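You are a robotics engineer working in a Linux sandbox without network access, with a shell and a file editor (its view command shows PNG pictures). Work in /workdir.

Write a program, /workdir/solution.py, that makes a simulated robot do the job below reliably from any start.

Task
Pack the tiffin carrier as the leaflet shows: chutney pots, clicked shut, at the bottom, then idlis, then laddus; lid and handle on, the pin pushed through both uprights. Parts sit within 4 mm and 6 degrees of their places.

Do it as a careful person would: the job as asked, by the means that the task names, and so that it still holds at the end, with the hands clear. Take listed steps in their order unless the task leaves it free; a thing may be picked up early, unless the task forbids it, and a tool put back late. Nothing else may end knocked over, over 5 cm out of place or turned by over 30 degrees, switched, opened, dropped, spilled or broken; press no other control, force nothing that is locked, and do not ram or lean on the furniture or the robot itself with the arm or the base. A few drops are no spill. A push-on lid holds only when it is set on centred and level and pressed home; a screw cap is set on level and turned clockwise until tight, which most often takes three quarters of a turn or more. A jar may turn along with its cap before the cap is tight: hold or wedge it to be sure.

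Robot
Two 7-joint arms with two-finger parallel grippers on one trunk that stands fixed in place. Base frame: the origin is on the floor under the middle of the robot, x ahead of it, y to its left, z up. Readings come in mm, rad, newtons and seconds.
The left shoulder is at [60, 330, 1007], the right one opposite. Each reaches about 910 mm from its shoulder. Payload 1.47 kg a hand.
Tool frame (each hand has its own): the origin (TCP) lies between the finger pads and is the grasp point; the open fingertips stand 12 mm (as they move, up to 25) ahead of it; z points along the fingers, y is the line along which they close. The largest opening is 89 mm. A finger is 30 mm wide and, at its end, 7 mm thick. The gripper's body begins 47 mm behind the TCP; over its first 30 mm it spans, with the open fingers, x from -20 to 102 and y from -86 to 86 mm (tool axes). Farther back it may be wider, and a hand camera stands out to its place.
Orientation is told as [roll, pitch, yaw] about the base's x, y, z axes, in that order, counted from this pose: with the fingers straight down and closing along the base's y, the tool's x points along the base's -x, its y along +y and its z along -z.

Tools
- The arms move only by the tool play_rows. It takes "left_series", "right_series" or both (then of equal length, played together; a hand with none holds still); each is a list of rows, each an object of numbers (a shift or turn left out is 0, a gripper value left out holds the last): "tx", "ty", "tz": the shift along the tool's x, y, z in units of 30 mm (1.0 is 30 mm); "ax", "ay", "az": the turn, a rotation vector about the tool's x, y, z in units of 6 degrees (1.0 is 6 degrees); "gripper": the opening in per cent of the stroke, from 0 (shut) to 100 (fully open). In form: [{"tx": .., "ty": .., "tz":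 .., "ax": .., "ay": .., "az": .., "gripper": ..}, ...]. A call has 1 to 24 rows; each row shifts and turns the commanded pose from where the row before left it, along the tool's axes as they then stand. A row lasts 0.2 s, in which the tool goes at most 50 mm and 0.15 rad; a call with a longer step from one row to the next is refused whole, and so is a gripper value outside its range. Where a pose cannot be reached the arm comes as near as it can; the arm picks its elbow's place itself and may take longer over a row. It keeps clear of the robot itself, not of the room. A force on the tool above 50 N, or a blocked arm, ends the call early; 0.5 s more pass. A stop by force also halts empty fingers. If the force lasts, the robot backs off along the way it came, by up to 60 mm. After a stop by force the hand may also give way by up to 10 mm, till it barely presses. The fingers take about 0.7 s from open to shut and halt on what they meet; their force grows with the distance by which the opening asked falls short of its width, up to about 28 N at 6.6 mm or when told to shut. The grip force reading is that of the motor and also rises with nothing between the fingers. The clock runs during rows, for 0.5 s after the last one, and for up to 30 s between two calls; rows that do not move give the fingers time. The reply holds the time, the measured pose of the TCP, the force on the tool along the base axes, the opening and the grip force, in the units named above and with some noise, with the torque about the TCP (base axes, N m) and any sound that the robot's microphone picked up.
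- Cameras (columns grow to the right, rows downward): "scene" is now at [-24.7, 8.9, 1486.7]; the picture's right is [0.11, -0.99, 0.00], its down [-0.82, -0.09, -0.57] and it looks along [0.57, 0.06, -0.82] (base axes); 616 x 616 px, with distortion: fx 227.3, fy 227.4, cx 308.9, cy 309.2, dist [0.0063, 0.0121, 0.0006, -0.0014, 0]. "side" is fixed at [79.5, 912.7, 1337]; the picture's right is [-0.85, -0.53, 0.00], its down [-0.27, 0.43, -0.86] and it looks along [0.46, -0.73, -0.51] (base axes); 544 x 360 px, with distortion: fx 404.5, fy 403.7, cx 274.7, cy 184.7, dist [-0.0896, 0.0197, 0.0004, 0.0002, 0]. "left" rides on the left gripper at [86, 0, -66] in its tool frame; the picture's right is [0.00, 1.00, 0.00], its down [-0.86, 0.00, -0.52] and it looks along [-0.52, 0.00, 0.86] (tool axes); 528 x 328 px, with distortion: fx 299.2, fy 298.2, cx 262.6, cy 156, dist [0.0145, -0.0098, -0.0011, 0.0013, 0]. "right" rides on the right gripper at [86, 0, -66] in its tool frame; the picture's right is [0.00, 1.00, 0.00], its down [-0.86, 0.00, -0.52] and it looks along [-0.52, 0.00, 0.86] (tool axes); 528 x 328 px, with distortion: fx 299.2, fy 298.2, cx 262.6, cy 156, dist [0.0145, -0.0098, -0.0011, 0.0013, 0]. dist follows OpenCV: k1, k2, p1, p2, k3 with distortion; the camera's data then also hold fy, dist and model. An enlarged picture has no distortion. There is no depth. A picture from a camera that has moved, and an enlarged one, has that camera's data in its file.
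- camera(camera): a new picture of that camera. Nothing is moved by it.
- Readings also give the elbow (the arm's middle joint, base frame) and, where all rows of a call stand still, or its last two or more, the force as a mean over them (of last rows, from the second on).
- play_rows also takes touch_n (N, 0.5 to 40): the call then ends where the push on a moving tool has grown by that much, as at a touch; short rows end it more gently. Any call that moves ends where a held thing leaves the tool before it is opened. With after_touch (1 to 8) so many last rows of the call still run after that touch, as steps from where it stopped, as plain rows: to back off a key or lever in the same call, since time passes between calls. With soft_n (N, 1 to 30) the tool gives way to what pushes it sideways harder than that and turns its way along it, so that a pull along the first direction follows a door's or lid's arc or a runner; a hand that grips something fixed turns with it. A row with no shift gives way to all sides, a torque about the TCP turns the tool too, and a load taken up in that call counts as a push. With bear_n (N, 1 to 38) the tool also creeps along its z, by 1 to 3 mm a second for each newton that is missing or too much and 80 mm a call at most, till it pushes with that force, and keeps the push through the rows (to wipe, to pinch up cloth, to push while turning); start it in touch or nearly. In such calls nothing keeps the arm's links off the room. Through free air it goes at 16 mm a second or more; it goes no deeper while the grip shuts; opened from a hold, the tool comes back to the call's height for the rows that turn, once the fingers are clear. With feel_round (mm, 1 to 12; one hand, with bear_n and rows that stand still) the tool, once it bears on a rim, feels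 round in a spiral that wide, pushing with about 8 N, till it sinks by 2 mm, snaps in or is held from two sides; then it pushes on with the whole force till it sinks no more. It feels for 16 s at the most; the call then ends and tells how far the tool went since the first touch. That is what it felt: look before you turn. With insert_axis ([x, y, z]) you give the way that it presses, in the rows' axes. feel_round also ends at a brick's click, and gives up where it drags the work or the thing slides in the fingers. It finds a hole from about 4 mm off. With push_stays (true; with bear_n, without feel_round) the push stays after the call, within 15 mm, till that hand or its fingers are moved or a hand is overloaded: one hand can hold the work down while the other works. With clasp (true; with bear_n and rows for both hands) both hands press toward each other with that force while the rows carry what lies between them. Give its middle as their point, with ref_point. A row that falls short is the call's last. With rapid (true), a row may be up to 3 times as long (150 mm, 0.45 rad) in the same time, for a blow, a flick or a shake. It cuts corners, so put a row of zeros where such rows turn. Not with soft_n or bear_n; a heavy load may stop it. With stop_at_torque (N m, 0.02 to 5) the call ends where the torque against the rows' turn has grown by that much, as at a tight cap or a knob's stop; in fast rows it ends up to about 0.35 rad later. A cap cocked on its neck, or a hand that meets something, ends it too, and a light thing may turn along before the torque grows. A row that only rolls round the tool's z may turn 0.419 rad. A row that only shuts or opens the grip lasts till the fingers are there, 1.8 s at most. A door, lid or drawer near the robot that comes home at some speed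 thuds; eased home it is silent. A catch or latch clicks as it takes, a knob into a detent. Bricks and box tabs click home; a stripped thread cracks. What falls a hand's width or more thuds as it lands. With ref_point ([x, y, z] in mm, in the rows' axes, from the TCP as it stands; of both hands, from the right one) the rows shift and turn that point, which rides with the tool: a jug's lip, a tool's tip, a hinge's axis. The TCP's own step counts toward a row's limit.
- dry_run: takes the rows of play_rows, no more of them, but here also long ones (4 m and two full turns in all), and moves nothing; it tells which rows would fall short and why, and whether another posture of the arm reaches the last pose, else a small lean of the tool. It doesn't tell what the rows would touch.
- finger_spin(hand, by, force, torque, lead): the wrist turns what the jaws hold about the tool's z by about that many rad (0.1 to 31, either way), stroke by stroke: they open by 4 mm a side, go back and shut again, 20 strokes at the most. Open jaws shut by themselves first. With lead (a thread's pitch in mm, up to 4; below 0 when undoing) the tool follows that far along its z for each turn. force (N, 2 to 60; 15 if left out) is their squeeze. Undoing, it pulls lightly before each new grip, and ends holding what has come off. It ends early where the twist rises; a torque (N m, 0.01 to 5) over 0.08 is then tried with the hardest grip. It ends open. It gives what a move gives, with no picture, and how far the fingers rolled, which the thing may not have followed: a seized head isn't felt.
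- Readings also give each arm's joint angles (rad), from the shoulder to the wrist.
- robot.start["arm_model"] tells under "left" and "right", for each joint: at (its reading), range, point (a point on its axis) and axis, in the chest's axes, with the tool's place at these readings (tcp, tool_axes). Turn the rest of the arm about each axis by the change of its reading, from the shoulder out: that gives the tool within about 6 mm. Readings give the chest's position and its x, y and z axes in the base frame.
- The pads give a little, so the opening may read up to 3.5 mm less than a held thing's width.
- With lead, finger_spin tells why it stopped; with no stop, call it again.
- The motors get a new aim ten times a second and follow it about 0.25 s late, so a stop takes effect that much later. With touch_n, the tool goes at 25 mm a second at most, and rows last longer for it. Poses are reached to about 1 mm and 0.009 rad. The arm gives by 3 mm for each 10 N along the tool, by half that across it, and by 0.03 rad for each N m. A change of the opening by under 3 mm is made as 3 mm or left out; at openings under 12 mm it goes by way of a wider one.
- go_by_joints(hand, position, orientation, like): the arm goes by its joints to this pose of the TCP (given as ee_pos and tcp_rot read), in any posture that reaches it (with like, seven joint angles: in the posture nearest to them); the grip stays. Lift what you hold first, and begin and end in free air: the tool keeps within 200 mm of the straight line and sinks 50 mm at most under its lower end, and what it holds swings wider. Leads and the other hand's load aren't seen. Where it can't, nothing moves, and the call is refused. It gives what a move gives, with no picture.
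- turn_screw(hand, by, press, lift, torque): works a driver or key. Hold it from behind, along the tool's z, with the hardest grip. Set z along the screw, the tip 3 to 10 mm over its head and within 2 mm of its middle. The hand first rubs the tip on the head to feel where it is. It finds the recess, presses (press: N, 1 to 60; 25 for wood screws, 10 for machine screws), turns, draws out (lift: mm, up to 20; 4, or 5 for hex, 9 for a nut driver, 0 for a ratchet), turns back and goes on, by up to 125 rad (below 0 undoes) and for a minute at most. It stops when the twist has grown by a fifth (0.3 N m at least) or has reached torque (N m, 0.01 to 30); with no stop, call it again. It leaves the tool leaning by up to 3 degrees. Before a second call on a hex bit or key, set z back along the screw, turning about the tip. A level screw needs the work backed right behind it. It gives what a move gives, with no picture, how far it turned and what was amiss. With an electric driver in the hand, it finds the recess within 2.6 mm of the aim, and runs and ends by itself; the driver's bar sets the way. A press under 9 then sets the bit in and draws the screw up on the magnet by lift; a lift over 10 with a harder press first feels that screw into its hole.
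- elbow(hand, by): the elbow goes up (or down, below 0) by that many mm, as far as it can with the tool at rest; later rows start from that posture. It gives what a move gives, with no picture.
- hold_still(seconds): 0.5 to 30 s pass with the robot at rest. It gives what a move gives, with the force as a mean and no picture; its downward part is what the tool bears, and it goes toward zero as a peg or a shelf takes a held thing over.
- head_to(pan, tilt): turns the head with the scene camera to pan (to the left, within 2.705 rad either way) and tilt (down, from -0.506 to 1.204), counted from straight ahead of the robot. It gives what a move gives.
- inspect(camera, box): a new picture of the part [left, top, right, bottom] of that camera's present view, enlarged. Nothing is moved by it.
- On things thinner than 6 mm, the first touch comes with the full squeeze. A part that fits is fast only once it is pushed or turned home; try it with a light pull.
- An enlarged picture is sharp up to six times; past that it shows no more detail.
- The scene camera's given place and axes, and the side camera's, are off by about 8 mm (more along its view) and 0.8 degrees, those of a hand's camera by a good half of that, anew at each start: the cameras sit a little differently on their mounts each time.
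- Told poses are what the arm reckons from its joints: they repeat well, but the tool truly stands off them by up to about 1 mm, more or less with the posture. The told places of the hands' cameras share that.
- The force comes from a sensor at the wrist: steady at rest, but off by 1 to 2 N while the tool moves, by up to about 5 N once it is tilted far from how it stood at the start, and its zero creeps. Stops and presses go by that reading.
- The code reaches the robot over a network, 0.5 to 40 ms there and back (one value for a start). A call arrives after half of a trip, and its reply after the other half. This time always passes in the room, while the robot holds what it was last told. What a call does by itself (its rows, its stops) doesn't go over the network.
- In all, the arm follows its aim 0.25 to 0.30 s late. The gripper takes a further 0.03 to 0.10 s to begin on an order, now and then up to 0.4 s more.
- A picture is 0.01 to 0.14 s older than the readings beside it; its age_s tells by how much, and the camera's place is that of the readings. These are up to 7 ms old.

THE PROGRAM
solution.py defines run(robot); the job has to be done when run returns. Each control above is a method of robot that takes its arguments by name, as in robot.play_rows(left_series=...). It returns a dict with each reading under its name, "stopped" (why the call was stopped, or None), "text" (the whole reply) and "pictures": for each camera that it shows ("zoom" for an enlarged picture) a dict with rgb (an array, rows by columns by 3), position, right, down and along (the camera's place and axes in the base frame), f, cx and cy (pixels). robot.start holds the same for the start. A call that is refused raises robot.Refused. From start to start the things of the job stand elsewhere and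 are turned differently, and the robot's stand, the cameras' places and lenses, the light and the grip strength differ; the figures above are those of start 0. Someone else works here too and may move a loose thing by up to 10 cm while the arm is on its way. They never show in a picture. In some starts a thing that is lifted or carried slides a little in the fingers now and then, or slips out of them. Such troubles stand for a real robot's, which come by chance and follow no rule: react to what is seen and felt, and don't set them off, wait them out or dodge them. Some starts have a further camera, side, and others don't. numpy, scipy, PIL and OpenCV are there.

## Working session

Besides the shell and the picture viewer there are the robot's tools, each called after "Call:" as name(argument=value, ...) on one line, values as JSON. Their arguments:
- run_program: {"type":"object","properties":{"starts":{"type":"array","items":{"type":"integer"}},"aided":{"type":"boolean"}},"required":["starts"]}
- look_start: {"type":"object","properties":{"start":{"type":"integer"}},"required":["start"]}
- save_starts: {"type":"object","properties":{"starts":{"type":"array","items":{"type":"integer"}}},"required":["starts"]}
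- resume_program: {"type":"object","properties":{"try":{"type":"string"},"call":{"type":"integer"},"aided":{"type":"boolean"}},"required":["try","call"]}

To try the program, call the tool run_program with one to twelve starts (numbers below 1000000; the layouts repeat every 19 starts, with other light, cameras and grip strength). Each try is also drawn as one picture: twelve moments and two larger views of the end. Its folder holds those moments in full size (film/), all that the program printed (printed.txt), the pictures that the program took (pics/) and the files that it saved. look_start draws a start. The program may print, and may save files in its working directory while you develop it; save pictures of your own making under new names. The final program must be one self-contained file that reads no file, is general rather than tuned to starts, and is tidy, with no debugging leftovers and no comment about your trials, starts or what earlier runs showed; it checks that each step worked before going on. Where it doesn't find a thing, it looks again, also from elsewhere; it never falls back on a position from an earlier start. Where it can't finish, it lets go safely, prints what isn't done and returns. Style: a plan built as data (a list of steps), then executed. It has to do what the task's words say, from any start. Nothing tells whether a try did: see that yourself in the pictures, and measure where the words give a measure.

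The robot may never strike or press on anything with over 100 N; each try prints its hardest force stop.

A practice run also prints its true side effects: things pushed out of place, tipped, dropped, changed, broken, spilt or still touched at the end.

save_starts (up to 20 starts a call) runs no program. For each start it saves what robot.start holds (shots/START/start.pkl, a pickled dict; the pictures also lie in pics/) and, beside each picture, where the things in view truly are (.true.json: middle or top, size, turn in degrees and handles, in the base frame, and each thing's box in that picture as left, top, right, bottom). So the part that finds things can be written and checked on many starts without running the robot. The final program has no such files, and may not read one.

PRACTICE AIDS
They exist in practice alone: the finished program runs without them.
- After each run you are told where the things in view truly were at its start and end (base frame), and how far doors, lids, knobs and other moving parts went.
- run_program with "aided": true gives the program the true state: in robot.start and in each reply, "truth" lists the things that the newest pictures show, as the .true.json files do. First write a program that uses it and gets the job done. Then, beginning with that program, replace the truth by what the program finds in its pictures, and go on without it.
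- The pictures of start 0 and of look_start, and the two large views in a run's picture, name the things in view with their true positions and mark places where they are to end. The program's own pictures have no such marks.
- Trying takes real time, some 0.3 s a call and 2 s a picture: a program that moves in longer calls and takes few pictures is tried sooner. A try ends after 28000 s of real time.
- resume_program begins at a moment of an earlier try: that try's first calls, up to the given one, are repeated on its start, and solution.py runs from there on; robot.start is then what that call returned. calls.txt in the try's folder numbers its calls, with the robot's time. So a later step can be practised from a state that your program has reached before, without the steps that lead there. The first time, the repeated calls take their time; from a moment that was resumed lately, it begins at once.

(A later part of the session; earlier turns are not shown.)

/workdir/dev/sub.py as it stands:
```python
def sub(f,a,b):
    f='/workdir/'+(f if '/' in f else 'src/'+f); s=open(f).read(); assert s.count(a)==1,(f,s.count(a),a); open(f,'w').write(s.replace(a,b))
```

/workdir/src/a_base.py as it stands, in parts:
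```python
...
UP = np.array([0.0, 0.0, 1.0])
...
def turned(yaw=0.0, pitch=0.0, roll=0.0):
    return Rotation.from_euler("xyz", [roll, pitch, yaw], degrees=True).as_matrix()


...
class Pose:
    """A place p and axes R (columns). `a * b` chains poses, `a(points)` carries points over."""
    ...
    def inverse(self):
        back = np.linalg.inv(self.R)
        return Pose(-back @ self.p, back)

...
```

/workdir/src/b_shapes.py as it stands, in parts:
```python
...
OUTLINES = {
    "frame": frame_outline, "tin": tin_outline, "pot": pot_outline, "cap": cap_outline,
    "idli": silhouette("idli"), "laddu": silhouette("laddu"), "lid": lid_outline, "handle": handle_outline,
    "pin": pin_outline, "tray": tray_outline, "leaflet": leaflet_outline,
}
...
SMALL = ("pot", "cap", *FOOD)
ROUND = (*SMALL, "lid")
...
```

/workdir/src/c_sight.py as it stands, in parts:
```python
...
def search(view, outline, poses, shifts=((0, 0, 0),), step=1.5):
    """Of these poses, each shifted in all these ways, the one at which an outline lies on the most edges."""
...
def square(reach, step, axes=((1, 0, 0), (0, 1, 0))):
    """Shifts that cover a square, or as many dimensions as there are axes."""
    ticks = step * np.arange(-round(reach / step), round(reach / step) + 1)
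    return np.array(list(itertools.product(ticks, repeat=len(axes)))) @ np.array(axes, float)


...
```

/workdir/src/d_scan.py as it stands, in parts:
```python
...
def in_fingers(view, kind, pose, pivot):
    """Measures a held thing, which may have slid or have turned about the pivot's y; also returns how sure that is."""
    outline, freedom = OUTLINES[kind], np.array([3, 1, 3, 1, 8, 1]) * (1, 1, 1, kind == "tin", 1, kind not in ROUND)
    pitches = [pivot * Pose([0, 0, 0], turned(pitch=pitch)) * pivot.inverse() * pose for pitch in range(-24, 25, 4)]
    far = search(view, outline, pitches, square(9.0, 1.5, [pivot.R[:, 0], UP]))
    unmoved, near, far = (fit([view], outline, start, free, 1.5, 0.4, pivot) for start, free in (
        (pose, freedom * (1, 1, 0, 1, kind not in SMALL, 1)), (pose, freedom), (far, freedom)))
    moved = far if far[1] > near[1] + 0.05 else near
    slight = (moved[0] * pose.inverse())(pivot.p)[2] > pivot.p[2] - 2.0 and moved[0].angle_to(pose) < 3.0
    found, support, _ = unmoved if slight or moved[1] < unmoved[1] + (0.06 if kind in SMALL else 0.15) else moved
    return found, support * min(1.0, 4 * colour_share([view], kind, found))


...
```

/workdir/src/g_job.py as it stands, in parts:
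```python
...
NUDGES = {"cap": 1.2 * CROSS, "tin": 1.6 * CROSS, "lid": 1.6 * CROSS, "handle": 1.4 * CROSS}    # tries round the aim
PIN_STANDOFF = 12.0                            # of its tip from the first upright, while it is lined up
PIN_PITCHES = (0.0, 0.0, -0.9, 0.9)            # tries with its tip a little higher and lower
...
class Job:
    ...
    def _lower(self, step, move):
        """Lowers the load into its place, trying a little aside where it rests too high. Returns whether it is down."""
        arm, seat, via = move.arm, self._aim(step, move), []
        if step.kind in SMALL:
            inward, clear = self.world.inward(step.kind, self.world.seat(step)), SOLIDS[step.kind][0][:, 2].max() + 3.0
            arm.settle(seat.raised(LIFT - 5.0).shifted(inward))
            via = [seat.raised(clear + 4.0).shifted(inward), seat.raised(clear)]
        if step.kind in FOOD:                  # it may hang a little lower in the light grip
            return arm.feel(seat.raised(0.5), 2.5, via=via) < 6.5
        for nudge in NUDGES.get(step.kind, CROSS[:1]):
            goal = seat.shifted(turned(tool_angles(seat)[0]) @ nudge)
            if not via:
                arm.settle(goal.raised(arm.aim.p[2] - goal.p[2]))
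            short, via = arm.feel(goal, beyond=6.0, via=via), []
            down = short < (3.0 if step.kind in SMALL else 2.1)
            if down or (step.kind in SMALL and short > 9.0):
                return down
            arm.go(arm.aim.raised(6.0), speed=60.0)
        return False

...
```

```bash
cd /workdir; cat src/f_plan.py
```

```text
# ---------------------------------------------------------------- planning grasps

EASY_REACH = 620.0                             # from a shoulder, seen from above
CARRIER_YAW = -90.0                            # the pin then goes in from the right
ALL_ROUND = tuple(range(0, 360, 15))


@dataclass(frozen=True)
class Grip:
    """How a kind of thing is held."""
    width: float
    height: float                              # of the grasp point, over the thing's origin
    tips: float                                # how far the fingertips reach past the grasp point
    stations: tuple = ((0, 0, 0),)             # x and y of the grasp point, and the tool's yaw
    spins: tuple = ALL_ROUND                   # turns that leave the thing as it was
    leans: tuple = (0, -4, 4, -8, 8, -12, 12, -16, 16, -22, 22)
    rolls: tuple = (0,)
    shifts: tuple = (0,)                       # of the fingers along their own width
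    ground: float = -99.0                      # the fingertips' corners stay above this height
    least: float = -99.0                       # and still reach this far past the grasp point
    room: float = 16.0                         # the fingers come down this much wider than the thing
    release: float = 16.0                      # and let go this much wider

    def holds(self, over_floor=0.0):
        """The ways to hold a thing that lies so high over the table or the tray, as the tool's pose in its frame."""
        tips = square(1.0, 1.0) * [15.0, (self.width + self.room) / 2 + 6.7, 0] + tip_ahead(self.width) * UP
        for (x, y, yaw), lean, roll, shift in itertools.product(self.stations, self.leans, self.rolls, self.shifts):
            hold = tool_pose([x, y, self.height], yaw, lean, roll) * Pose([shift, 0, self.tips - tip_ahead(self.width)])
            lift = max(0.0, max(self.ground, 0.8 - over_floor) - hold(tips)[:, 2].min())
            if self.tips - lift > self.least:
                yield hold.raised(lift)


FACETS = 90.0 + 11.25 * np.arange(-2.5, 3)     # a tin's wall is made of flat strips; the fingers take one by its middle
RIM_STATIONS = tuple((*(56.2 * heading(azimuth))[:2], azimuth + side) for azimuth in FACETS for side in (-90, 90))
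GRIPS = {
    "frame": Grip(3, 162, 14, ((UPRIGHT, 0, 90), (UPRIGHT, 0, -90)), (0, 180), (0, -10, 10, -20, 20), room=26),
    "tin": Grip(5.2, 36, 12, RIM_STATIONS, (0, 180), (0, -10, 10, -20, 20), room=22),
    "pot": Grip(44, 22, 8, shifts=(-3, 3), release=4),
    "cap": Grip(49.5, 4, 3, shifts=(-3, 3), ground=0.8, room=14, release=3.6),
    "idli": Grip(48, 13, 7, spins=tuple(range(0, 360, 36)), shifts=(-2.5, 2.5), ground=4, room=9, release=4),
    "laddu": Grip(38, 17, 7, spins=tuple(range(0, 360, 36)), shifts=(-4, 4), room=10, release=4),
    "lid": Grip(48, 15, 3.5, leans=(0, -6, 6, -12, 12), ground=10),
    "handle": Grip(18, BAR_HEIGHT, 15, spins=(0, 180), leans=(0, -10, 10), rolls=(0, -10, 10, -20, 20), room=20),
    "pin": Grip(16, 0, 13, ((-5, 0, 180),), (0,), (0, -10, 10, -20, 20), (0, -10, 10, -20, 20), least=3.5, room=18, release=12),
}


@dataclass
class Move:
    """One thing's way from where it is to a place."""
    arm: Arm
    thing: Thing
    grasp: Pose                                # the tool in the thing's frame
    opening: float                             # of the fingers as they come down on it
    spin: Pose                                 # the thing in the frame of its place
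    cost: float


def clearance(tool, boxes, cloud):
    """How far the points stay from these boxes of the tool frame; below 0 some lie inside."""
    local = np.float32(tool.R.T @ (cloud - tool.p).T)
    local = local[:, np.all((local.T > boxes[:, 0].min(0) - 20) & (local.T < boxes[:, 1].max(0) + 20), 1)]
    if local.size == 0:
        return 20.0
    middles, halves = np.float32(boxes.mean(1)).T, np.float32(boxes[:, 1] - boxes[:, 0]).T / 2
    outside = np.abs(local[:, None] - middles[..., None]) - halves[..., None]
    deepest = float(outside.max(0).min())
    return deepest if deepest < 0 else float(np.sqrt(np.sum(np.maximum(outside, 0) ** 2, 0).min()))


@functools.lru_cache(maxsize=32)
def hand_boxes(opening):
    return np.vstack([finger_boxes(opening), BODY_BOXES])


def cruising(world, tool, load=None):
    """The tool's pose raised till the fingers, and a load given in the tool frame, pass over everything."""
    points = block([-16, -40, 0], [16, 40, 25], 100) if load is None else np.vstack([load, [0, 0, 25]])
    return tool.raised(world.skyline + 13.0 - tool(points)[:, 2].min())


def off_wall(world, arm, tool):
    """The tool's pose, swung about the shoulder till the arm has room to turn without its elbow meeting the wall."""
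    swings = [tool] + [arm.swung(tool, UP, angle) for angle in range(3, 46, 3)]
    return next((pose for pose in swings if world.from_wall(pose.p) > 380.0 or pose.p[2] > world.z + WALL_HEIGHT), swings[-1])


def reaches(world, arm, tool):
    """How easily an arm reaches a pose with its wrist clear of the wall: below 0 it does not."""
    return min(arm.slack(tool), 2 * (world.from_wall(tool([0, 0, -WRIST_BACK])) - WRIST_BULGE - 10.0))


def crowding(tool, boxes, obstacles, give=0.0):
    """How tight it is for the hand among the obstacles, of which those without a margin may give way by so much."""
    cost = 0.0
    for cloud, margin in obstacles:
        gap = clearance(tool, boxes, cloud) - margin
        if gap < (0.0 if margin else -give):
            return np.inf
        cost += max(0.0, 8.0 / (gap + 2.0) - 0.5) if gap > 0 else 3.5 - 3.0 * gap
    return cost


def straining(world, arm, tool, load, obstacles):
    """How hard it is for an arm to come down to a tool pose with that load; infinite where it cannot."""
    slack = min(reaches(world, arm, tool), arm.slack(tool.raised(LIFT)))
    if slack < 3.0:
        return np.inf
    high, cost = cruising(world, tool, load), 40.0 / (slack + 5.0)
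    inward = arm.within_reach(high).p - high.p
    if not inward.any():
        return cost
    boxes = np.vstack([hand_boxes(60.0), [[load.min(0), load.max(0)]]])
    return cost + 0.02 * np.linalg.norm(inward) + crowding(tool.raised(LIFT + 10).shifted(inward), boxes, obstacles)


def plan_move(world, arms, thing, place, failed=()):
    """The least awkward way to bring a thing to a place in one grasp, or None; it shuns tool poses that have failed."""
    def cheapest(pose, turns, opening, obstacles, give, budget):
        """For each arm, the cost and the turn of the best way to hold the thing at that pose."""
        choice, boxes = {arm: (budget[arm], None) for arm in arms if budget[arm] > 0}, hand_boxes(opening)
        for turn in (standing([0, 0, 0], angle) for angle in turns if choice):
            tool = pose * turn * hold
            tight = crowding(tool, boxes, obstacles, give)
            tight += sum(2.0 for other in failed if apart(tool.p, other.p) < 20.0 and tool.angle_to(other) < 7.0)
            for arm in (arm for arm in choice if tight < choice[arm][0]):
                cost = tight + straining(world, arm, tool, load, obstacles)
                choice[arm] = (cost, turn) if cost < choice[arm][0] else choice[arm]
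        return {arm: found for arm, found in choice.items() if found[1]}

    grip, best = GRIPS[thing.kind], None
    at_pick, at_place = world.obstacles(thing.pose.p, thing), world.obstacles(place.p, thing)
    if thing.kind in INWARD and world.frame.gap_to(place.p) < 0:
        at_place.append((np.vstack(world.frame.solids[1:]) - world.inward(thing.kind, place), 1.0))
    spins = ALL_ROUND if thing.kind in ROUND else grip.spins
    opening, give = (grip.width + grip.release, 2.5) if thing.packed else (grip.width + grip.room, 0.5)
    arms = [arm for arm in arms if max(apart(pose.p, arm.shoulder) for pose in (thing.pose, place)) < 860.0]
    for hold in grip.holds(thing.pose.p[2] - world.floor_at(thing.pose.p)):
        load, ceiling = hold.inverse()(np.vstack(SOLIDS[thing.kind])[::5]), best.cost if best else 1e3
        base = {arm: 0.08 * hold.tilt + 0.01 * max(0.0, apart(thing.pose.p, arm.shoulder) - 500.0) for arm in arms}
        budget = {arm: ceiling - base[arm] for arm in arms}
        placing = cheapest(place, spins, grip.width + grip.release, at_place, 2.5, budget)
        budget = {arm: ceiling - base[arm] - placing[arm][0] if arm in placing else 0.0 for arm in arms}
        for arm, (picking, at) in cheapest(thing.pose, grip.spins, opening, at_pick, give, budget).items():
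            cost = base[arm] + placing[arm][0] + picking
            if best is None or cost < best.cost:
                best = Move(arm, thing, at * hold, opening, placing[arm][1] * at.inverse(), cost)
    return best


def free_spots(world, arms, thing):
    """Places on the table where a thing could be set down to be taken anew, the best first."""
    places = world.frame.pose.p + square(300, 20)
    room = world.room_chart([thing])(places) - np.linalg.norm(np.vstack(SOLIDS[thing.kind])[:, :2], axis=1).max()
    stretch = np.array([max(apart(place, arm.shoulder) for arm in arms) for place in places])
    costs = np.maximum(stretch - EASY_REACH, 0) + 3 * np.maximum(30 - room, 0) + 0.1 * np.linalg.norm(places - thing.pose.p, axis=1)
    return [standing(places[k], CARRIER_YAW).raised(14.0 * (thing.kind == "pin")) for k in np.argsort(costs) if room[k] > 8.0]


def carrier_spot(world, arms, shunned=None):
    """Where the carrier should stand for both hands to work on it, away from a shunned spot; the way has to be free."""
    start = world.frame.pose.p
    room = world.room_chart(world.packed())
    places = start + square(200, 5)
    ways = start + np.linspace(0, 1, 25)[:, None, None] * (places - start)
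    radius = 68.0 if world.packed("tin") else 64.5
    free = room(ways).min(0) >= min(radius + 4.0, room(start[None])[0] - 0.5)
    costs = sum(np.maximum(np.linalg.norm((places - arm.shoulder)[:, :2], axis=1) - EASY_REACH, 0) ** 2 / 50 for arm in arms)
    costs += np.maximum(radius + 25 - room(places), 0) ** 2 / 20 + 0.05 * np.linalg.norm(places - start, axis=1)
    costs[len(places) // 2] -= 12.0
    if shunned is not None:
        gaps = np.linalg.norm((ways - shunned)[..., :2], axis=-1)
        costs += 20.0 * (np.maximum(190.0 - gaps[-1], 0) + gaps[0] - gaps.min(0))
    return standing(places[np.where(free, costs, np.inf).argmin()], CARRIER_YAW)


def plan_carry(world, arms, goal):
    """The arm, its hold on an upright, and the carrier's poses on the way to goal; or None."""
    start, grip, best = world.frame.pose, GRIPS["frame"], (np.inf, None)
    obstacles = [np.vstack(thing.solids) for thing in world.things if not thing.packed]
    for turn in [wrap(goal.yaw - start.yaw + half) for half in ((0,) if world.packed("pot") else (0, 180))]:
        rows = max(np.linalg.norm(goal.p - start.p) / 10.0, abs(turn) / 4.0)
        way = [standing(start.p + s * (goal.p - start.p), start.yaw + s * turn) for s in [0, *gently(rows)]]
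        for arm, hold, spin in itertools.product(arms, grip.holds(), grip.spins):
            hold = standing([0, 0, 0], spin) * hold
            tools = [pose * hold for pose in way]
            slack = min(reaches(world, arm, tool) for tool in [*tools[::2], tools[0].raised(40), tools[-1].raised(40)])
            cost = 40.0 / (slack + 5.0) + 0.15 * hold.tilt + 0.01 * abs(turn) if slack > 3.0 else np.inf
            if cost < best[0] and min(clearance(tool, hand_boxes(30), c) for tool in tools[::3] for c in obstacles) > 8.0:
                best = (cost, (arm, hold, way))
    return best[1]


def vantages(world, arms, target, distance, yaws=range(0, 360, 20), leans=(20,)):
    """Arms and tool poses from which a hand camera sees a target; first those that are near and easy to reach."""
    found = []
    for arm, yaw, lean in itertools.product(arms, yaws, leans):
        pose = viewpoint(target, distance, yaw, lean)
        slack = reaches(world, arm, pose)
        if slack > 8.0 and cruising(world, pose).p[2] < pose.p[2]:
            way = 0.3 * np.linalg.norm(pose.p - arm.aim.p) + 0.5 * abs(arm.twist(pose) - arm.twist(arm.aim))
            found.append((way + 1000.0 / slack, arm, pose))
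    return [entry[1:] for entry in sorted(found, key=lambda entry: entry[0])]
```

```bash
cd /workdir; cat dev/harness.py; cat dev/build.sh; cat dev/lg.sh; dev/lg.sh 052_start94 19 60 200
```

```text
# ======== development only ========
import re,pickle,time,sys,os,traceback
np.set_printoptions(precision=1,suppress=True,linewidth=200)
LOG=open('log.txt','w'); VIEWS=[]; STATE={}; KIN=[]
def log(*a): print(*a,file=LOG,flush=True)
def dump(name,v):
    pickle.dump(dict(rgb=v.rgb.astype(np.uint8),C=v.camera.p,R=v.camera.R,tC=v.told.p,tR=v.told.R,f=v.f,c=v.centre,tool=(v.tool.p,v.tool.R) if v.tool is not None else None,opening=v.opening,table=v.table,clear=v.clear,fits=getattr(v,'fits',{}),world=getattr(v,'world',None),truth=getattr(v,'truth',None),args=getattr(v,'args',None)),open(name+'.pkl','wb'))
def snap(job): return [(t.kind,t.pose.p.copy(),t.pose.R.copy(),t.packed) for t in job.world.things] if job.world else None
def flush():
    os.makedirs('v',exist_ok=True)
    for v in VIEWS: dump('v/%03d'%v.n,v)
    del VIEWS[:]; pickle.dump(dict(calls=KIN,start={k:v for k,v in STATE['job'].eyes.robot.start.items() if k!='pictures'}),open('kin.pkl','wb'))
class Spy:
    def __init__(s,r): s.r=r; s.start=r.start; s.Refused=r.Refused; s.n=0; s.truth=None; s.t=0
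    def __getattr__(s,name):
        def f(**k):
            s.n+=1; r=getattr(s.r,name)(**k); s.t=r.get('t',s.t)
            if 'truth' in r: s.truth=r['truth']
            t=[l[:75] for l in r['text'].split('\n') if not l.startswith(('left_','right_','chest','head','t:','left joints','right joints','hardest press','stops so far'))]
            t=[re.sub(r'\((left|right) hand\): |the force on the tool changed by as much.*','',l) for l in t]
            h='left' if 'left_series' in k or k.get('hand')=='left' else 'right' if 'right_series' in k or k.get('hand')=='right' else None
            o={a:b for a,b in k.items() if 'series' not in a}
            if h: KIN.append(dict(n=s.n,name=name,h=h,rows=k.get(h+'_series'),q=r[h+'_joint angles'],elbow=r[h+'_elbow'],p=r[h+'_ee_pos'],rot=r[h+'_tcp_rot'],stopped=r['stopped']))
            if h: log(s.n,name[:4],h[0],len(k.get(h+'_series',[])),o or '','t',r['t'],np.array(r[h+'_ee_pos']),np.degrees(r[h+'_tcp_rot'])[::-1],'F',np.array(r[h+'_force']),'w',r[h+'_width'],r[h+'_gripper_force'],'E%d,%d,%d'%tuple(r[h+'_elbow']),t or '')
            elif name=='hold_still': log(s.n,'hold',r['left_force'],r['left_gripper_force'],r['right_force'],r['right_gripper_force'],t or '')
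            elif name!='inspect': log(s.n,name,o)
            return r
        return f
_take=Eyes.take
def take(s,camera,box=None,**k):
    v=_take(s,camera,box,**k); v.n=s.robot.n; v.fits={}; v.truth=s.robot.truth; v.world=snap(STATE['job']); VIEWS.append(v); log(v.n,'PIC',camera); return v
Eyes.take=take
_bh=Eyes.by_hand
def bh(s,arm,*a,**k):
    v=_bh(s,arm,*a,**k); log(v.n,'PIC aim',v.tool.p-arm.aim.p); return v
Eyes.by_hand=bh
_fit=fit
def versus(p,name):
    T=STATE['job'].eyes.robot.truth
    if not T: return ''
    T=T['things'] if isinstance(T,dict) else T; q=p([74.5,0,0]) if name[:3] in('pin','sha') else p.p
    t=min(T,key=lambda t:np.linalg.norm(np.array([*t['centre'][:2],t['foot_top_z'][0]])-q)); e=q-[*t['centre'][:2],t['foot_top_z'][0]]
    return f"ERR {t['name'].split()[-1]} {e} {wrap(p.yaw-t['yaw'],180):.0f} tilt {t['tilt']}" if np.linalg.norm(e)<25 else ''
def fit(views,outline,pose,freedom,reach=2.5,leeway=0.6,pivot=None):
    p,su,sh=_fit(views,outline,pose,freedom,reach,leeway,pivot); name=getattr(outline,'__name__',None) or outline.func.__name__
    if not {'scan','in_fingers'}&{f.name for f in traceback.extract_stack(limit=6)}:
        log('    fit',name[:-8] or name,p.p,'yaw %.1f tilt %.1f'%(p.yaw,p.tilt),'d',p.p-pose.p,'sup %.2f share %.2f'%(su,sh),versus(p,name))
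        for v in views:
            if hasattr(v,'fits'): v.fits[name,sys._getframe(1).f_code.co_name]=p(outline(p.inverse()(v.camera.p))[:,:3])
    return p,su,sh
_if=in_fingers
def in_fingers(view,kind,pose,pivot):
    p,su=_if(view,kind,pose,pivot); view.fits[kind+'_held','']=p(OUTLINES[kind](p.inverse()(view.camera.p))[:,:3])
    view.args=dict(kind=kind,pose=(pose.p,pose.R),pivot=(pivot.p,pivot.R),out=(p.p,p.R))
    log('    held',kind,'moved',pivot.R.T@(p.p-pose.p),'turn',np.degrees(pivot.R.T@Rotation.from_matrix(p.R@pose.R.T).as_rotvec()),'sure %.2f'%su,versus(p,kind),'WAS',versus(pose,kind)[4:]); return p,su
_ck=Job._near_seat
def ck(s,step):
    r=_ck(s,step); thing=s.placed[step]
    T=s.eyes.robot.truth; w=s.world; seat=w.seat(step)
    msg=['  CHECK' if step is STATE['step'] else '  check',step.name,'seen',seat.inverse()(thing.pose.p)]
    if T:
        T=T['things'] if isinstance(T,dict) else T; F=[t for t in T if 'frame' in t['name']]; q=thing.pose([74.5,0,0]) if step.kind=='pin' else thing.pose.p
        at=lambda t:np.array([*t['centre'][:2],t['foot_top_z'][0]]); t=min(T,key=lambda t:np.linalg.norm(at(t)-q))
        if F:
            f=standing(at(F[0]),w.frame.pose.yaw+wrap(F[0]['yaw']-w.frame.pose.yaw,180)); msg+=['TRUE',(f*step.spot).inverse()(at(t)),'yaw %.1f'%wrap(t['yaw']-f.yaw,180),'tilt',t['tilt']]
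    log(*msg,'' if r else 'FAR'); return r
Job._near_seat=ck
_feel=Arm.feel
def feel(s,*a,**k):
    r=_feel(s,*a,**k); log('    short %.1f'%r); return r
Arm.feel=feel
_pm=plan_move
def plan_move(world,arms,thing,place,failed=()):
    t=time.process_time(); m=_pm(world,arms,thing,place,failed)
    log('  plan',thing.kind,thing.pose.p,m and (m.arm.side,tool_angles(thing.pose*m.grasp),tool_angles(place*m.spin*m.grasp),round(m.cost,1)),round(time.process_time()-t,1),'s'); return m
Plan=plan_move
_co=attempt
def attempt(job,step,after_trouble):
    STATE['job']=job; STATE['step']=step; r=job.eyes.robot; k=ALL.index(step); log('=====',k,step.name,'try',job.tries[step],'call',r.n,'t',r.t,'cpu',round(time.process_time()))
    if job.world and not job.tries[step]: pickle.dump(dict(things=snap(job),shut=[t.shut for t in job.world.things],placed={ALL.index(a):job.world.things.index(b) for a,b in job.placed.items()},top=job.world.top,mounting={k:(m.p,m.R) for k,m in job.eyes.mounting.items()},tint=job.eyes.tint,head=(job.eyes.head.p,job.eyes.head.R),lenses={k:{a:(np.zeros(np.shape(b),bool) if a=='rgb' else b) for a,b in l.items()} for k,l in job.eyes.lenses.items()},call=r.n,arms=[(a.shoulder,a.sense) for a in job.arms]),open('state%02d.pkl'%k,'wb'))
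    try: return _co(job,step,after_trouble)
    finally: flush()
_hv=Job._hover
def hv(s,arm,*a,**k):
    d=s.load and DROP.pop(s.load.thing.kind,None)
    if d is not None and d!='over': arm.go(arm.within_reach(arm.aim.raised(d))); log('DROP'); arm.grip(arm.width+25,wait=3); arm.grip(0,wait=3); raise Trouble('dropped on purpose')
    _hv(s,arm,*a,**k)
    if d=='over': log('DROP'); arm.grip(arm.width+25,wait=3); arm.grip(0,wait=3); raise Trouble('dropped on purpose')
Job._hover=lambda s,arm,*a,**k: hv(s,arm,*a,**k) if s.load and s.load.thing.kind in DROP else _hv(s,arm,*a,**k)
ALL=list(PLAN); FAULTS=(Trouble,)
_ti=Trouble.__init__
def ti(s,*a): _ti(s,*a); log('!!! TROUBLE',*a)
Trouble.__init__=ti
_run=run
def run(robot):
    robot=Spy(robot)
    if not RESUME:
        if STOP: del PLAN[STOP:]
        return _run(robot)
    job=Job(robot); d=pickle.load(open(RESUME,'rb')); k=int(RESUME[-6:-4])
    job.world=World(d['top']); job.world.things=[Thing(a,Pose(p,R),b) for a,p,R,b in d['things']]
    job.eyes.mounting={c:Pose(*m) for c,m in d['mounting'].items()}; job.eyes.tint=d['tint']; job.eyes.head=Pose(*d['head']); job.eyes.lenses=d['lenses']
    for t,b in zip(job.world.things,d.get('shut') or [t.kind=='pot' and k>8 for t in job.world.things]): t.shut=b
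    for t in job.world.things: t.checked=t.packed
    job.arms[1].ledge=np.array([d['top'][:,1].min(),TABLE_HEIGHT+WALL_HEIGHT])
    job.placed={ALL[a]:job.world.things[b] for a,b in d.get('placed',{}).items()}; job.done=set(ALL[:k])
    if 'lost' in DROP: job.lost_at=np.array(DROP['lost'],float); job.tries[ALL[k]]=1; STATE['job']=job; job.recover()
    print([s.name for s in carry_out(job,PLAN[:STOP or None])])
#!/bin/bash
# build.sh [clean | STOP [RESUME]]
cd /workdir
python3 - "$@" <<'P'
import sys,glob
s='\n'.join(open(f).read().rstrip('\n')+'\n\n' for f in sorted(glob.glob('src/*.py'))).rstrip('\n')+'\n'
a=sys.argv[1:]
if a[:1]!=['clean']:
    s+=open('dev/harness.py').read()+f"STOP={a[0] if a else 0}; RESUME={(a[1] if len(a)>1 and a[1]!='-' else None)!r}; DROP={a[2] if len(a)>2 else {}}\n"
compile(s,'s','exec'); open('solution.py','w').write(s); print(s.count('\n'),'lines')
P
#!/bin/bash
# lg.sh RUN_START fromstep [maxlines]
awk -v s="$2" '/^=====/{on=($2==s)} on' /workdir/runs/$1/log.txt | sed -e 's/  */ /g; s/\[ /[/g; s/ \]/]/g; s/'"'touch_n': "'/T/; s/ tilt 0\.0//; s/ tilt 0$//; s/ share/ sh/' | grep -v ' PIC ' | cut -c1-${4:-170} | head -${3:-60}
===== 19 put the handle on try 0 call 593 t 913.5 cpu 94
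 plan handle [397.6 -286. 740.] ('right', array([82.2, 0. , 0.]), array([-90.1, 0. , 0.]), np.float64(1.7)) 0.0 s
594 play l 14 t 917.0 [380.5 340.7 1200.] [120. 0.2 0.2] F [-0.3 -0.6 -0.5] w 88.8 0.0 E-6,282,1293 
595 play r 15 t 920.6 [541.8 62. 982.2] [-90. -0.3 0.1] F [-0.8 -0.3 0.2] w 60.3 0.0 E232,-231,1228 
596 play r 1 t 921.3 [543. 61. 982.1] [-90. 0.2 0.] F [-1. -0.2 -0.2] w 60.3 0.1 E232,-233,1229 
597 hold [-0.5, -0.3, -0.8] 0.1 [-0.8, -0.3, -0.2] 0.1 
 fit lid [541.5 60. 875.] yaw 164.8 d [-1. -0.8 0.] sup 0.82 sh 1.00 ERR lid [-0.5 0. -0.] 88
 fit lid [541.5 60. 875.] yaw 164.8 d [-0. -0.3 0.] sup 0.82 sh 1.00 ERR lid [-0.5 0. -0.] 88
 fit upright [542.4 60.5 740.] yaw -90.3 d [0.2 -0.5 0.] sup 0.72 sh 1.00 ERR frame [-0.6 -0.5 -0.] -0
599 play r 24 t 927.9 [351.7 -153.3 957.3] [106.4 0.2 -0.2] F [-0.5 -0.1 -0.2] w 37.7 0.2 E-22,-336,1293 
600 play r 11 t 930.6 [397.8 -285.8 853.9] [82.4 0. 0.1] F [-1.2 0.1 0.2] w 37.7 0.1 E37,-323,1304 
601 hold [-0.3, -0.7, -0.7] 0.0 [-1.2, 0.0, -0.1] 0.0 
 fit handle [397.6 -284.8 740.] yaw 81.8 d [-0. -0.3 0.] sup 0.63 sh 1.00 ERR handle [-0.4 1.2 -0.] -0
603 play r 10 {T4.0} t 935.0 [398.5 -285. 799.5] [81.9 0. 0.] F [-0.5 0.1 -0.2] w 37.7 0.0 E86,-323,1302 
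 short -0.5
604 play r 2 t 936.3 [398.4 -285. 799.6] [81.9 0. 0.] F [-1.5 0.4 0.2] w 17.8 28.0 E85,-322,1303 
605 play r 5 t 937.9 [397.9 -285.1 854.2] [81.9 0. 0.1] F [-0.9 0.2 -1.7] w 17.8 27.7 E37,-323,1304 
606 play r 6 t 939.6 [398.1 -285.7 992.6] [81.9 0. 0.1] F [-0.6 -0.1 -2.] w 17.8 28.4 E-22,-323,1293 
607 play r 24 t 945.0 [498.5 11.8 993.9] [-128.2 0.1 0.1] F [-0.6 -0.6 -1.8] w 17.8 27.5 E174,-265,1274 
608 play r 6 t 946.7 [543.2 60.5 992.6] [-90.4 0. 0.2] F [-0.8 -0.1 -1.8] w 17.8 28.3 E232,-233,1230 
609 hold [-0.4, -0.1, -0.7] 0.1 [-0.9, -0.1, -2.1] 28.0 
 held handle moved [-0.6 0. -0.] turn [0. 0.1 0.2] sure 0.28 ERR handle [-1.6 0.6 3.1] 1 tilt 4 WAS handle [-1.6 0. 3.1] 0 tilt 4
611 hold [-0.4, -0.4, -0.5] 0.0 [-0.9, 0.0, -2.1] 27.8 
 fit lid [541.6 60.1 875.] yaw 164.7 d [0.1 0.1 0.] sup 0.90 sh 0.54 ERR lid [-0.4 0.1 -0.] 88
 fit lid [541.6 60.1 875.] yaw 164.7 d [0.1 -0.9 0.] sup 0.90 sh 0.54 ERR lid [-0.4 0.1 -0.] 88
 fit upright [542.6 60.6 740.] yaw -90.3 d [0. 0. 0.] sup 0.35 sh 0.01 ERR frame [-0.4 -0.4 -0.] -0
613 play r 12 {T4.0} t 950.7 [541.9 61.3 975.8] [-90.4 0. 0.] F [-2.2 -0.6 -1.3] w 17.8 27.5 E233,-234,1230 ['stopped in row 4 ']
 short 22.2
614 play r 1 t 951.5 [543.4 59.9 981.4] [-90.4 0.1 0.1] F [-0.5 -0.2 -2.3] w 17.8 28.2 E231,-233,1230 
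615 play r 1 t 952.2 [542.2 58.9 981.8] [-90.4 0.1 0.1] F [-0.8 -0.3 -1.8] w 17.8 27.8 E230,-235,1231 
616 play r 11 {T4.0} t 953.5 [541.9 59.2 975.5] [-90.4 0.1 0.] F [-2.2 0. -0.4] w 17.8 27.6 E232,-235,1230 ['stopped in row 3 ']
 short 21.9
617 play r 1 t 954.2 [542. 59.1 981.1] [-90.4 0.1 0.1] F [-0.6 -0.1 -1.9] w 17.8 27.9 E231,-235,1231 
618 play r 1 t 955.0 [543.1 61.2 980.1] [-90.4 -0.5 -0.3] F [-0.6 -0.1 -2.] w 17.8 27.6 E235,-231,1226 
619 play r 11 {T4.0} t 956.2 [542.4 62. 974.4] [-90.1 -0.3 -0.6] F [-1.7 -0.5 -1.8] w 17.8 28.4 E235,-230,1226 ['stopped in row 3 ']
 short 20.8
620 play r 1 t 957.0 [542.3 61.8 981.2] [-90.2 -0.3 -0.4] F [-0.7 0. -1.9] w 17.8 27.7 E234,-230,1226 
621 play r 1 t 957.7 [544.4 59. 981.1] [-90.2 -0.3 0.1] F [-0.7 -0.1 -1.8] w 17.8 28.2 E233,-233,1229 
622 play r 11 {T4.0} t 958.9 [543.3 60.3 976.1] [-90.1 -0.2 0.1] F [-1. -0.1 -2.1] w 17.8 27.7 E233,-233,1229 ['stopped in row 3 ']
 short 22.5
623 play r 1 t 959.7 [544.9 59.3 981.4] [-90.1 -0.2 0.2] F [-0.8 -0.1 -2.4] w 17.8 27.8 E233,-233,1229 
624 play r 1 t 960.4 [540.2 60.3 982.7] [-90.6 0.3 0.1] F [-0.7 -0.2 -1.8] w 17.8 28.3 E230,-235,1232 
625 play r 11 {T4.0} t 963.0 [541. 60.4 956.4] [-90.6 0.2 0.1] F [-0.5 0.2 -0.3] w 17.8 28.2 E233,-235,1230 ['stopped in row 9 ']
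 short 2.8
626 play r 1 t 963.7 [540.6 61.2 962.3] [-90.6 0.3 0.2] F [-0.4 0. -2.3] w 17.8 27.9 E232,-235,1231 
627 play r 1 t 964.6 [541.9 60.5 992.6] [-90.1 -0.2 0.2] F [-0.7 -0.5 -2.1] w 17.8 28.3 E231,-232,1230 
628 hold [-0.4, -0.3, -0.5] 0.2 [-0.7, -0.3, -2.1] 27.9 
 held handle moved [0.2 0.8 0.] turn [0. -0.7 -1.] sure 0.42 ERR handle [-0.3 0.2 2.8] -1 tilt 3 WAS handle [-1.1 0.4 2.8] -0 tilt 3
630 hold [-0.5, -0.5, -0.8] 0.0 [-0.7, -0.3, -2.1] 28.0 
 fit lid [542.6 60. 875.] yaw 164.7 d [0.9 -0.2 0.] sup 0.88 sh 0.53 ERR lid [-0.4 -0. -0.] 88
 fit lid [542.6 60. 875.] yaw 164.7 d [-0.1 -0.7 0.] sup 0.88 sh 0.53 ERR lid [-0.4 -0. -0.] 88
 fit upright [543.5 60.5 740.] yaw -90.3 d [0. 0.1 0.] sup 0.59 sh 0.02 ERR frame [-0.5 -0.5 -0.] -0
632 play r 1 t 967.7 [543.1 59.6 992.9] [-89.2 0.5 -0.1] F [-0.8 0. -2.1] w 17.8 27.5 E231,-234,1229 
633 play r 12 {T4.0} t 970.4 [542.3 60. 956.1] [-89.4 0.4 -0.2] F [-1.6 0.1 -0.1] w 17.8 27.9 E234,-234,1228 ['stopped in row 9 ']
 short 2.5
634 play r 1 t 971.1 [542. 59.6 962.2] [-89.3 0.4 -0.1] F [-1.1 -0.2 -2.] w 17.8 27.7 E232,-236,1229 
635 play r 1 t 971.9 [542.1 58.7 962.2] [-89.4 1.1 0.] F [-2.7 1. -2.9] w 17.8 27.5 E232,-238,1232 
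636 play r 8 {T4.0} t 973.5 [542.3 58.3 956.4] [-89.5 1. 0.2] F [-1.9 0.3 -0.7] w 17.8 27.3 E232,-238,1232 ['stopped in row 5 ']
 short 2.8
637 play r 1 t 974.2 [542.6 58.1 961.7] [-89.4 1.1 0.1] F [-2.3 1.5 -2.] w 17.8 27.8 E232,-238,1232 
```

```bash
cd /workdir; cp -r src /tmp/src_old8; python3 - <<'P'
exec(open('dev/sub.py').read())
sub('g_job.py','''PIN_STANDOFF = 12.0''','''DOWN = {"pot": 3.0, "cap": 3.0, "tin": 2.1, "lid": 2.1, "handle": 9.0}      # a load that stops higher than this has caught on something
PIN_STANDOFF = 12.0''')
sub('g_job.py','''            down = short < (3.0 if step.kind in SMALL else 2.1)
            if down or (step.kind in SMALL and short > 9.0):
                return down
''','''            if short < DOWN[step.kind] or (step.kind in SMALL and short > 9.0):
                return short < DOWN[step.kind]
''')
sub('d_scan.py','''    outline, freedom = OUTLINES[kind], np.array([3, 1, 3, 1, 8, 1]) * (1, 1, 1, kind == "tin", 1, kind not in ROUND)
    pitches = [pivot * Pose([0, 0, 0], turned(pitch=pitch)) * pivot.inverse() * pose for pitch in range(-24, 25, 4)]
    far = search(view, outline, pitches, square(9.0, 1.5, [pivot.R[:, 0], UP]))
''','''    outline, freedom = OUTLINES[kind], np.array([3, 1, 3, {"tin": 1, "handle": 4}.get(kind, 0), 8, kind not in ROUND])
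    turns = [pivot * Pose([0, 0, 0], turned(pitch=pitch, roll=roll)) * pivot.inverse() * pose
             for pitch in range(-24, 25, 4) for roll in ((-4, 0, 4) if kind == "handle" else (0,))]
    far = search(view, outline, turns, square(9.0, 1.5, [pivot.R[:, 0], UP]))
''')
P
grep -n "^SMALL\|^FOOD\|^ROUND" src/*.py; dev/lg.sh 052_start89 2 90 190
```

```text
src/b_shapes.py:229:FOOD = ("idli", "laddu")
src/b_shapes.py:230:SMALL = ("pot", "cap", *FOOD)
src/b_shapes.py:231:ROUND = (*SMALL, "lid")
===== 2 put tin 1 in the frame try 0 call 69 t 113.8 cpu 24
 plan tin [704.6 321. 739.9] ('left', array([101.1, 0. , 0.]), array([106.4, 0. , 0.]), np.float64(2.6)) 0.4 s
70 play l 12 t 117.3 [596.8 76. 982.9] [106.6 0.1 0.] F [0.3 -0.3 0.] w 60.0 0.0 E228,292,1249 
71 hold [0.5, -0.3, 0.1] 0.0 [-0.3, -0.2, -0.1] 0.0 
 fit disc [651.8 92.8 739.9] yaw -90.5 d [-0.1 0.9 0.] sup 0.91 sh 0.97 ERR frame [-2.2 -0.2 -0.1] -1
 fit disc [651.8 92.8 739.9] yaw -90.5 d [-0.6 -0.6 0.] sup 0.91 sh 0.97 ERR frame [-2.2 -0.2 -0.1] -1
 fit upright [651.8 92.7 739.9] yaw -89.9 d [0. -0. 0.] sup 0.75 sh 0.67 ERR frame [-2.2 -0.3 -0.1] 0
73 play l 9 t 120.9 [649.1 310.8 957.] [101. 0.1 0.1] F [0.4 -0.4 0.] w 26.8 0.0 E227,354,1252 
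74 play l 5 t 122.4 [649.3 310.5 843.4] [101. 0. 0.2] F [0.1 -0.4 0.] w 26.8 0.1 E255,361,1230 
75 hold [0.2, -0.3, 0.0] 0.0 [-0.4, -0.1, 0.0] 0.0 
 fit rim [705.7 321.4 739.9] yaw 84.2 d [1.2 0.5 0.] sup 0.90 sh 0.88 ERR tin [-1.3 -0.6 -0.1] -1
 fit rim [705.7 321.4 739.9] yaw 84.2 d [0.1 -0.1 0.] sup 0.90 sh 0.88 ERR tin [-1.3 -0.6 -0.1] -1
 fit tin [705.8 321.5 739.9] yaw 85.4 d [0. 0.1 0.] sup 0.77 sh 0.91 ERR tin [-1.2 -0.5 -0.1] 0
77 play l 10 {T4.0} t 126.9 [650.5 309.6 788.6] [102. -0.1 0.1] F [0.4 -0.2 0.2] w 26.8 0.1 E275,363,1211 
 short 0.1
78 play l 2 t 128.0 [650.4 309.5 788.4] [102.5 0. 0.1] F [0.2 -0.5 0.4] w 5.5 24.4 E275,362,1211 
79 play l 5 t 129.6 [650.4 310. 843.7] [102.6 0. 0.2] F [0.3 -0.3 -1.1] w 5.5 23.7 E255,359,1229 
80 play l 6 t 131.3 [650. 309.8 980.8] [102.4 0.1 0.1] F [0.3 -0.6 -1.3] w 5.5 24.4 E226,352,1253 
81 play l 8 t 133.5 [597.5 76. 981.8] [107.3 0. -0.1] F [0.2 0. -1.2] w 5.5 24.4 E228,289,1249 
82 hold [0.3, 0.0, -1.1] 24.1 [-0.4, -0.1, 0.2] 0.0 
 held tin moved [-0.6 0.7 -0.1] turn [0.1 0.8 -0.3] sure 0.53 ERR tin [-1. -0.1 0.4] 1 tilt 0 WAS tin [-0.5 0.7 0.5] 1
84 hold [0.4, -0.1, -1.0] 24.2 [-0.4, 0.0, 0.2] 0.1 
 fit disc [651.9 93.9 739.9] yaw -89.9 d [0.1 1.1 0.] sup 0.03 sh 0.51 
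 fit disc [646.8 87.6 739.9] yaw -89.9 d [-0. 0.3 0.] sup 0.10 sh 0.45 
!!! TROUBLE the carrier is not where it was
===== 2 put tin 1 in the frame try 1 call 85 t 135.8 cpu 26
86 play l 4 t 137.2 [597.8 75.9 1026.8] [107.2 0. -0.1] F [0.3 -0.1 -1.] w 5.5 24.0 E227,287,1248 
87 play l 8 t 139.4 [652.2 309.9 1024.9] [102.8 -0.9 0.2] F [0.3 -0.2 -1.1] w 5.5 23.9 E230,350,1250 
88 play l 7 t 141.3 [652.3 309.1 843.] [102.8 -0.5 0.] F [0.5 -0.4 -0.9] w 5.5 24.3 E257,361,1228 
89 play l 12 {T4.0} t 145.3 [652.2 309.1 788.4] [102.8 -0.3 -0.1] F [0.6 -0.4 0.6] w 5.5 23.9 E275,363,1209 ['stopped in row 12 ']
 short 0.0
90 play l 2 t 146.4 [652. 309. 788.2] [102.8 -0.8 -0.2] F [0.2 -0.1 0.1] w 22.1 0.3 E276,361,1210 
91 play l 5 t 147.9 [651.5 308.4 843.8] [102.8 -0.8 0.1] F [0.7 -0.2 0.] w 22.1 0.0 E257,360,1228 
92 play l 5 t 149.5 [652. 308.2 958.4] [102.8 -0.8 0.] F [0.3 -0.2 0.] w 22.1 0.0 E231,352,1248 
93 play l 12 t 152.4 [380.9 339.5 1200.4] [119.6 0. 0.] F [0.3 0.1 -0.1] w 22.1 0.1 E-8,287,1294 
 fit disc [652.1 92.4 739.9] yaw -89.9 d [0.3 -0.4 0.] sup 0.04 sh 0.33 
 fit disc [649.8 82.3 739.9] yaw -89.9 d [1. 0.4 0.] sup 0.18 sh 0.33 
 plan tin [705.7 319.8 739.9] ('left', array([-110.6, 0. , 0.]), array([-107.4, 0. , 0.]), np.float64(2.7)) 0.2 s
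97 play l 20 t 165.6 [659.2 119.5 982.] [-107.3 0.2 -0.2] F [0.3 -0.1 0.1] w 60.0 0.1 E274,301,1212 
98 hold [0.2, -0.2, 0.1] 0.0 [-0.5, 0.0, 0.1] 0.0 
 fit disc [712.6 102. 739.9] yaw -90.5 d [-0. -0.6 0.] sup 0.90 sh 1.00 ERR frame [-1.4 -1. -0.1] 0
 fit disc [712.5 102. 739.9] yaw -90.5 d [0.5 -0.1 0.] sup 0.90 sh 1.00 ERR frame [-1.5 -1. -0.1] 0
 fit upright [712.5 102. 739.9] yaw -90.9 d [0. 0. 0.] sup 0.77 sh 0.67 ERR frame [-1.5 -1. -0.1] 0
100 play l 8 t 168.9 [653.4 339.5 957.2] [-110.6 0. -0.1] F [-0.1 -0.2 0.1] w 26.8 0.0 E230,375,1245 
101 play l 5 t 170.5 [652.7 339. 843.1] [-110.6 0. -0.1] F [0. -0.2 0.3] w 26.8 0.1 E256,388,1223 
102 hold [-0.1, -0.2, 0.3] 0.0 [-0.4, -0.2, 0.0] 0.0 
 fit rim [706.8 320.3 739.9] yaw 86.3 d [1.2 0.6 0.] sup 0.90 sh 0.88 ERR tin [-1.2 -0.7 -0.1] 1
 fit rim [706.8 320.3 739.9] yaw 86.3 d [0.1 0. 0.] sup 0.90 sh 0.88 ERR tin [-1.2 -0.7 -0.1] 1
 fit tin [706.8 320.2 739.9] yaw 85.1 d [0. -0.1 0.] sup 0.78 sh 0.91 ERR tin [-1.2 -0.8 -0.1] 0
104 play l 10 {T4.0} t 174.9 [654.7 341.4 788.9] [-111.8 0. -0.2] F [0.3 -0.2 0.2] w 26.8 0.1 E275,392,1204 
 short 0.4
105 play l 2 t 176.3 [654.7 341.3 789.2] [-111.9 0. -0.1] F [0.2 -0.6 0.5] w 5.5 24.3 E274,392,1204 
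106 play l 5 t 177.8 [655.2 340.8 844.3] [-111.8 0. -0.3] F [0.2 -0.3 -1.3] w 5.5 24.2 E257,385,1223 
107 play l 6 t 179.5 [654.5 341.6 982.2] [-111.9 0. -0.3] F [0.3 -0.5 -1.3] w 5.5 24.4 E230,373,1247 
108 play l 8 t 181.9 [659. 119.5 981.9] [-108.1 0.1 -0.1] F [0.1 -0.2 -1.2] w 5.5 24.4 E274,301,1211 
109 hold [0.2, -0.3, -1.0] 24.0 [-0.5, -0.2, -0.1] 0.1 
 held tin moved [-0.7 -0.5 -0.1] turn [-0.1 0.7 0.5] sure 0.47 ERR tin [-1.3 -1.2 0.9] -1 tilt 0 WAS tin [-1.1 -2. 1.] -1
111 hold [0.1, -0.2, -1.2] 24.3 [-0.4, -0.3, 0.0] 0.1 
 fit disc [712.3 101.9 739.9] yaw -90.9 d [-0.2 -0.2 0.] sup 0.86 sh 0.50 ERR frame [-1.7 -1.1 -0.1] 0
 fit disc [712.3 101.9 739.9] yaw -90.9 d [-0.2 0.8 0.] sup 0.86 sh 0.50 ERR frame [-1.7 -1.1 -0.1] 0
 fit upright [712.3 101.9 739.9] yaw -91.0 d [0. 0. 0.] sup 0.70 sh 0.47 ERR frame [-1.7 -1.1 -0.1] -0
113 play l 1 t 185.1 [658.9 119.8 982.9] [-108.6 -0.8 0.2] F [0. -0.4 -1.1] w 5.5 24.1 E272,305,1212 
114 play l 24 {T4.0} t 194.3 [659.8 119.2 793.4] [-108.6 -0.5 0.4] F [0.1 -0.3 0.4] w 5.5 24.1 E304,308,1173 ['stopped in row 24 ']
 short 0.2
115 play l 2 t 195.4 [659.9 119.1 793.3] [-108.6 -0.7 -0.1] F [0.1 -0.5 0.3] w 22.1 0.0 E306,307,1172 
116 play l 5 t 197.1 [659.9 119.1 848.9] [-108.5 -0.6 0.2] F [0.1 -0.3 0.] w 22.1 0.1 E292,309,1193 
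117 play l 5 t 198.7 [659.9 119.6 958.] [-108.6 -0.7 0.2] F [0.2 -0.4 -0.1] w 22.1 0.0 E272,303,1213 
118 play l 15 t 202.2 [705.2 105. 1023.7] [160.2 19.9 0.2] F [-0.2 -0.4 0.8] w 88.8 0.1 E256,339,1230 
119 hold [-0.1, -0.6, 0.8] 0.0 [-0.4, -0.4, 0.2] 0.0 
 fit rim [712.3 102.1 743.9] yaw 88.9 d [-0.7 0.7 0.] sup 0.91 sh 1.00 ERR tin [-1.7 -0.9 -0.1] -1
 fit rim [712.3 102.2 743.9] yaw 88.9 d [-0.2 -0.2 0.] sup 0.91 sh 1.00 ERR tin [-1.7 -0.8 -0.1] -1
 fit upright [712.4 102.6 739.9] yaw -90.7 d [0.1 0.5 0.] sup 0.87 sh 1.00 ERR frame [-1.6 -0.4 -0.1] 0
 fit lug [712.3 102.1 743.9] yaw 89.5 d [0. 0. 0.] sup 0.85 sh 0.45 ERR tin [-1.7 -0.9 -0.1] -1
 fit lug [712.3 102.1 743.9] yaw 89.5 d [0. 0. 0.] sup 0.87 sh 0.45 ERR tin [-1.7 -0.9 -0.1] -1
 CHECK put tin 1 in the frame seen [0.5 -0.1 0.] TRUE [0. 0. 0.] yaw 1.0 tilt 0 
```

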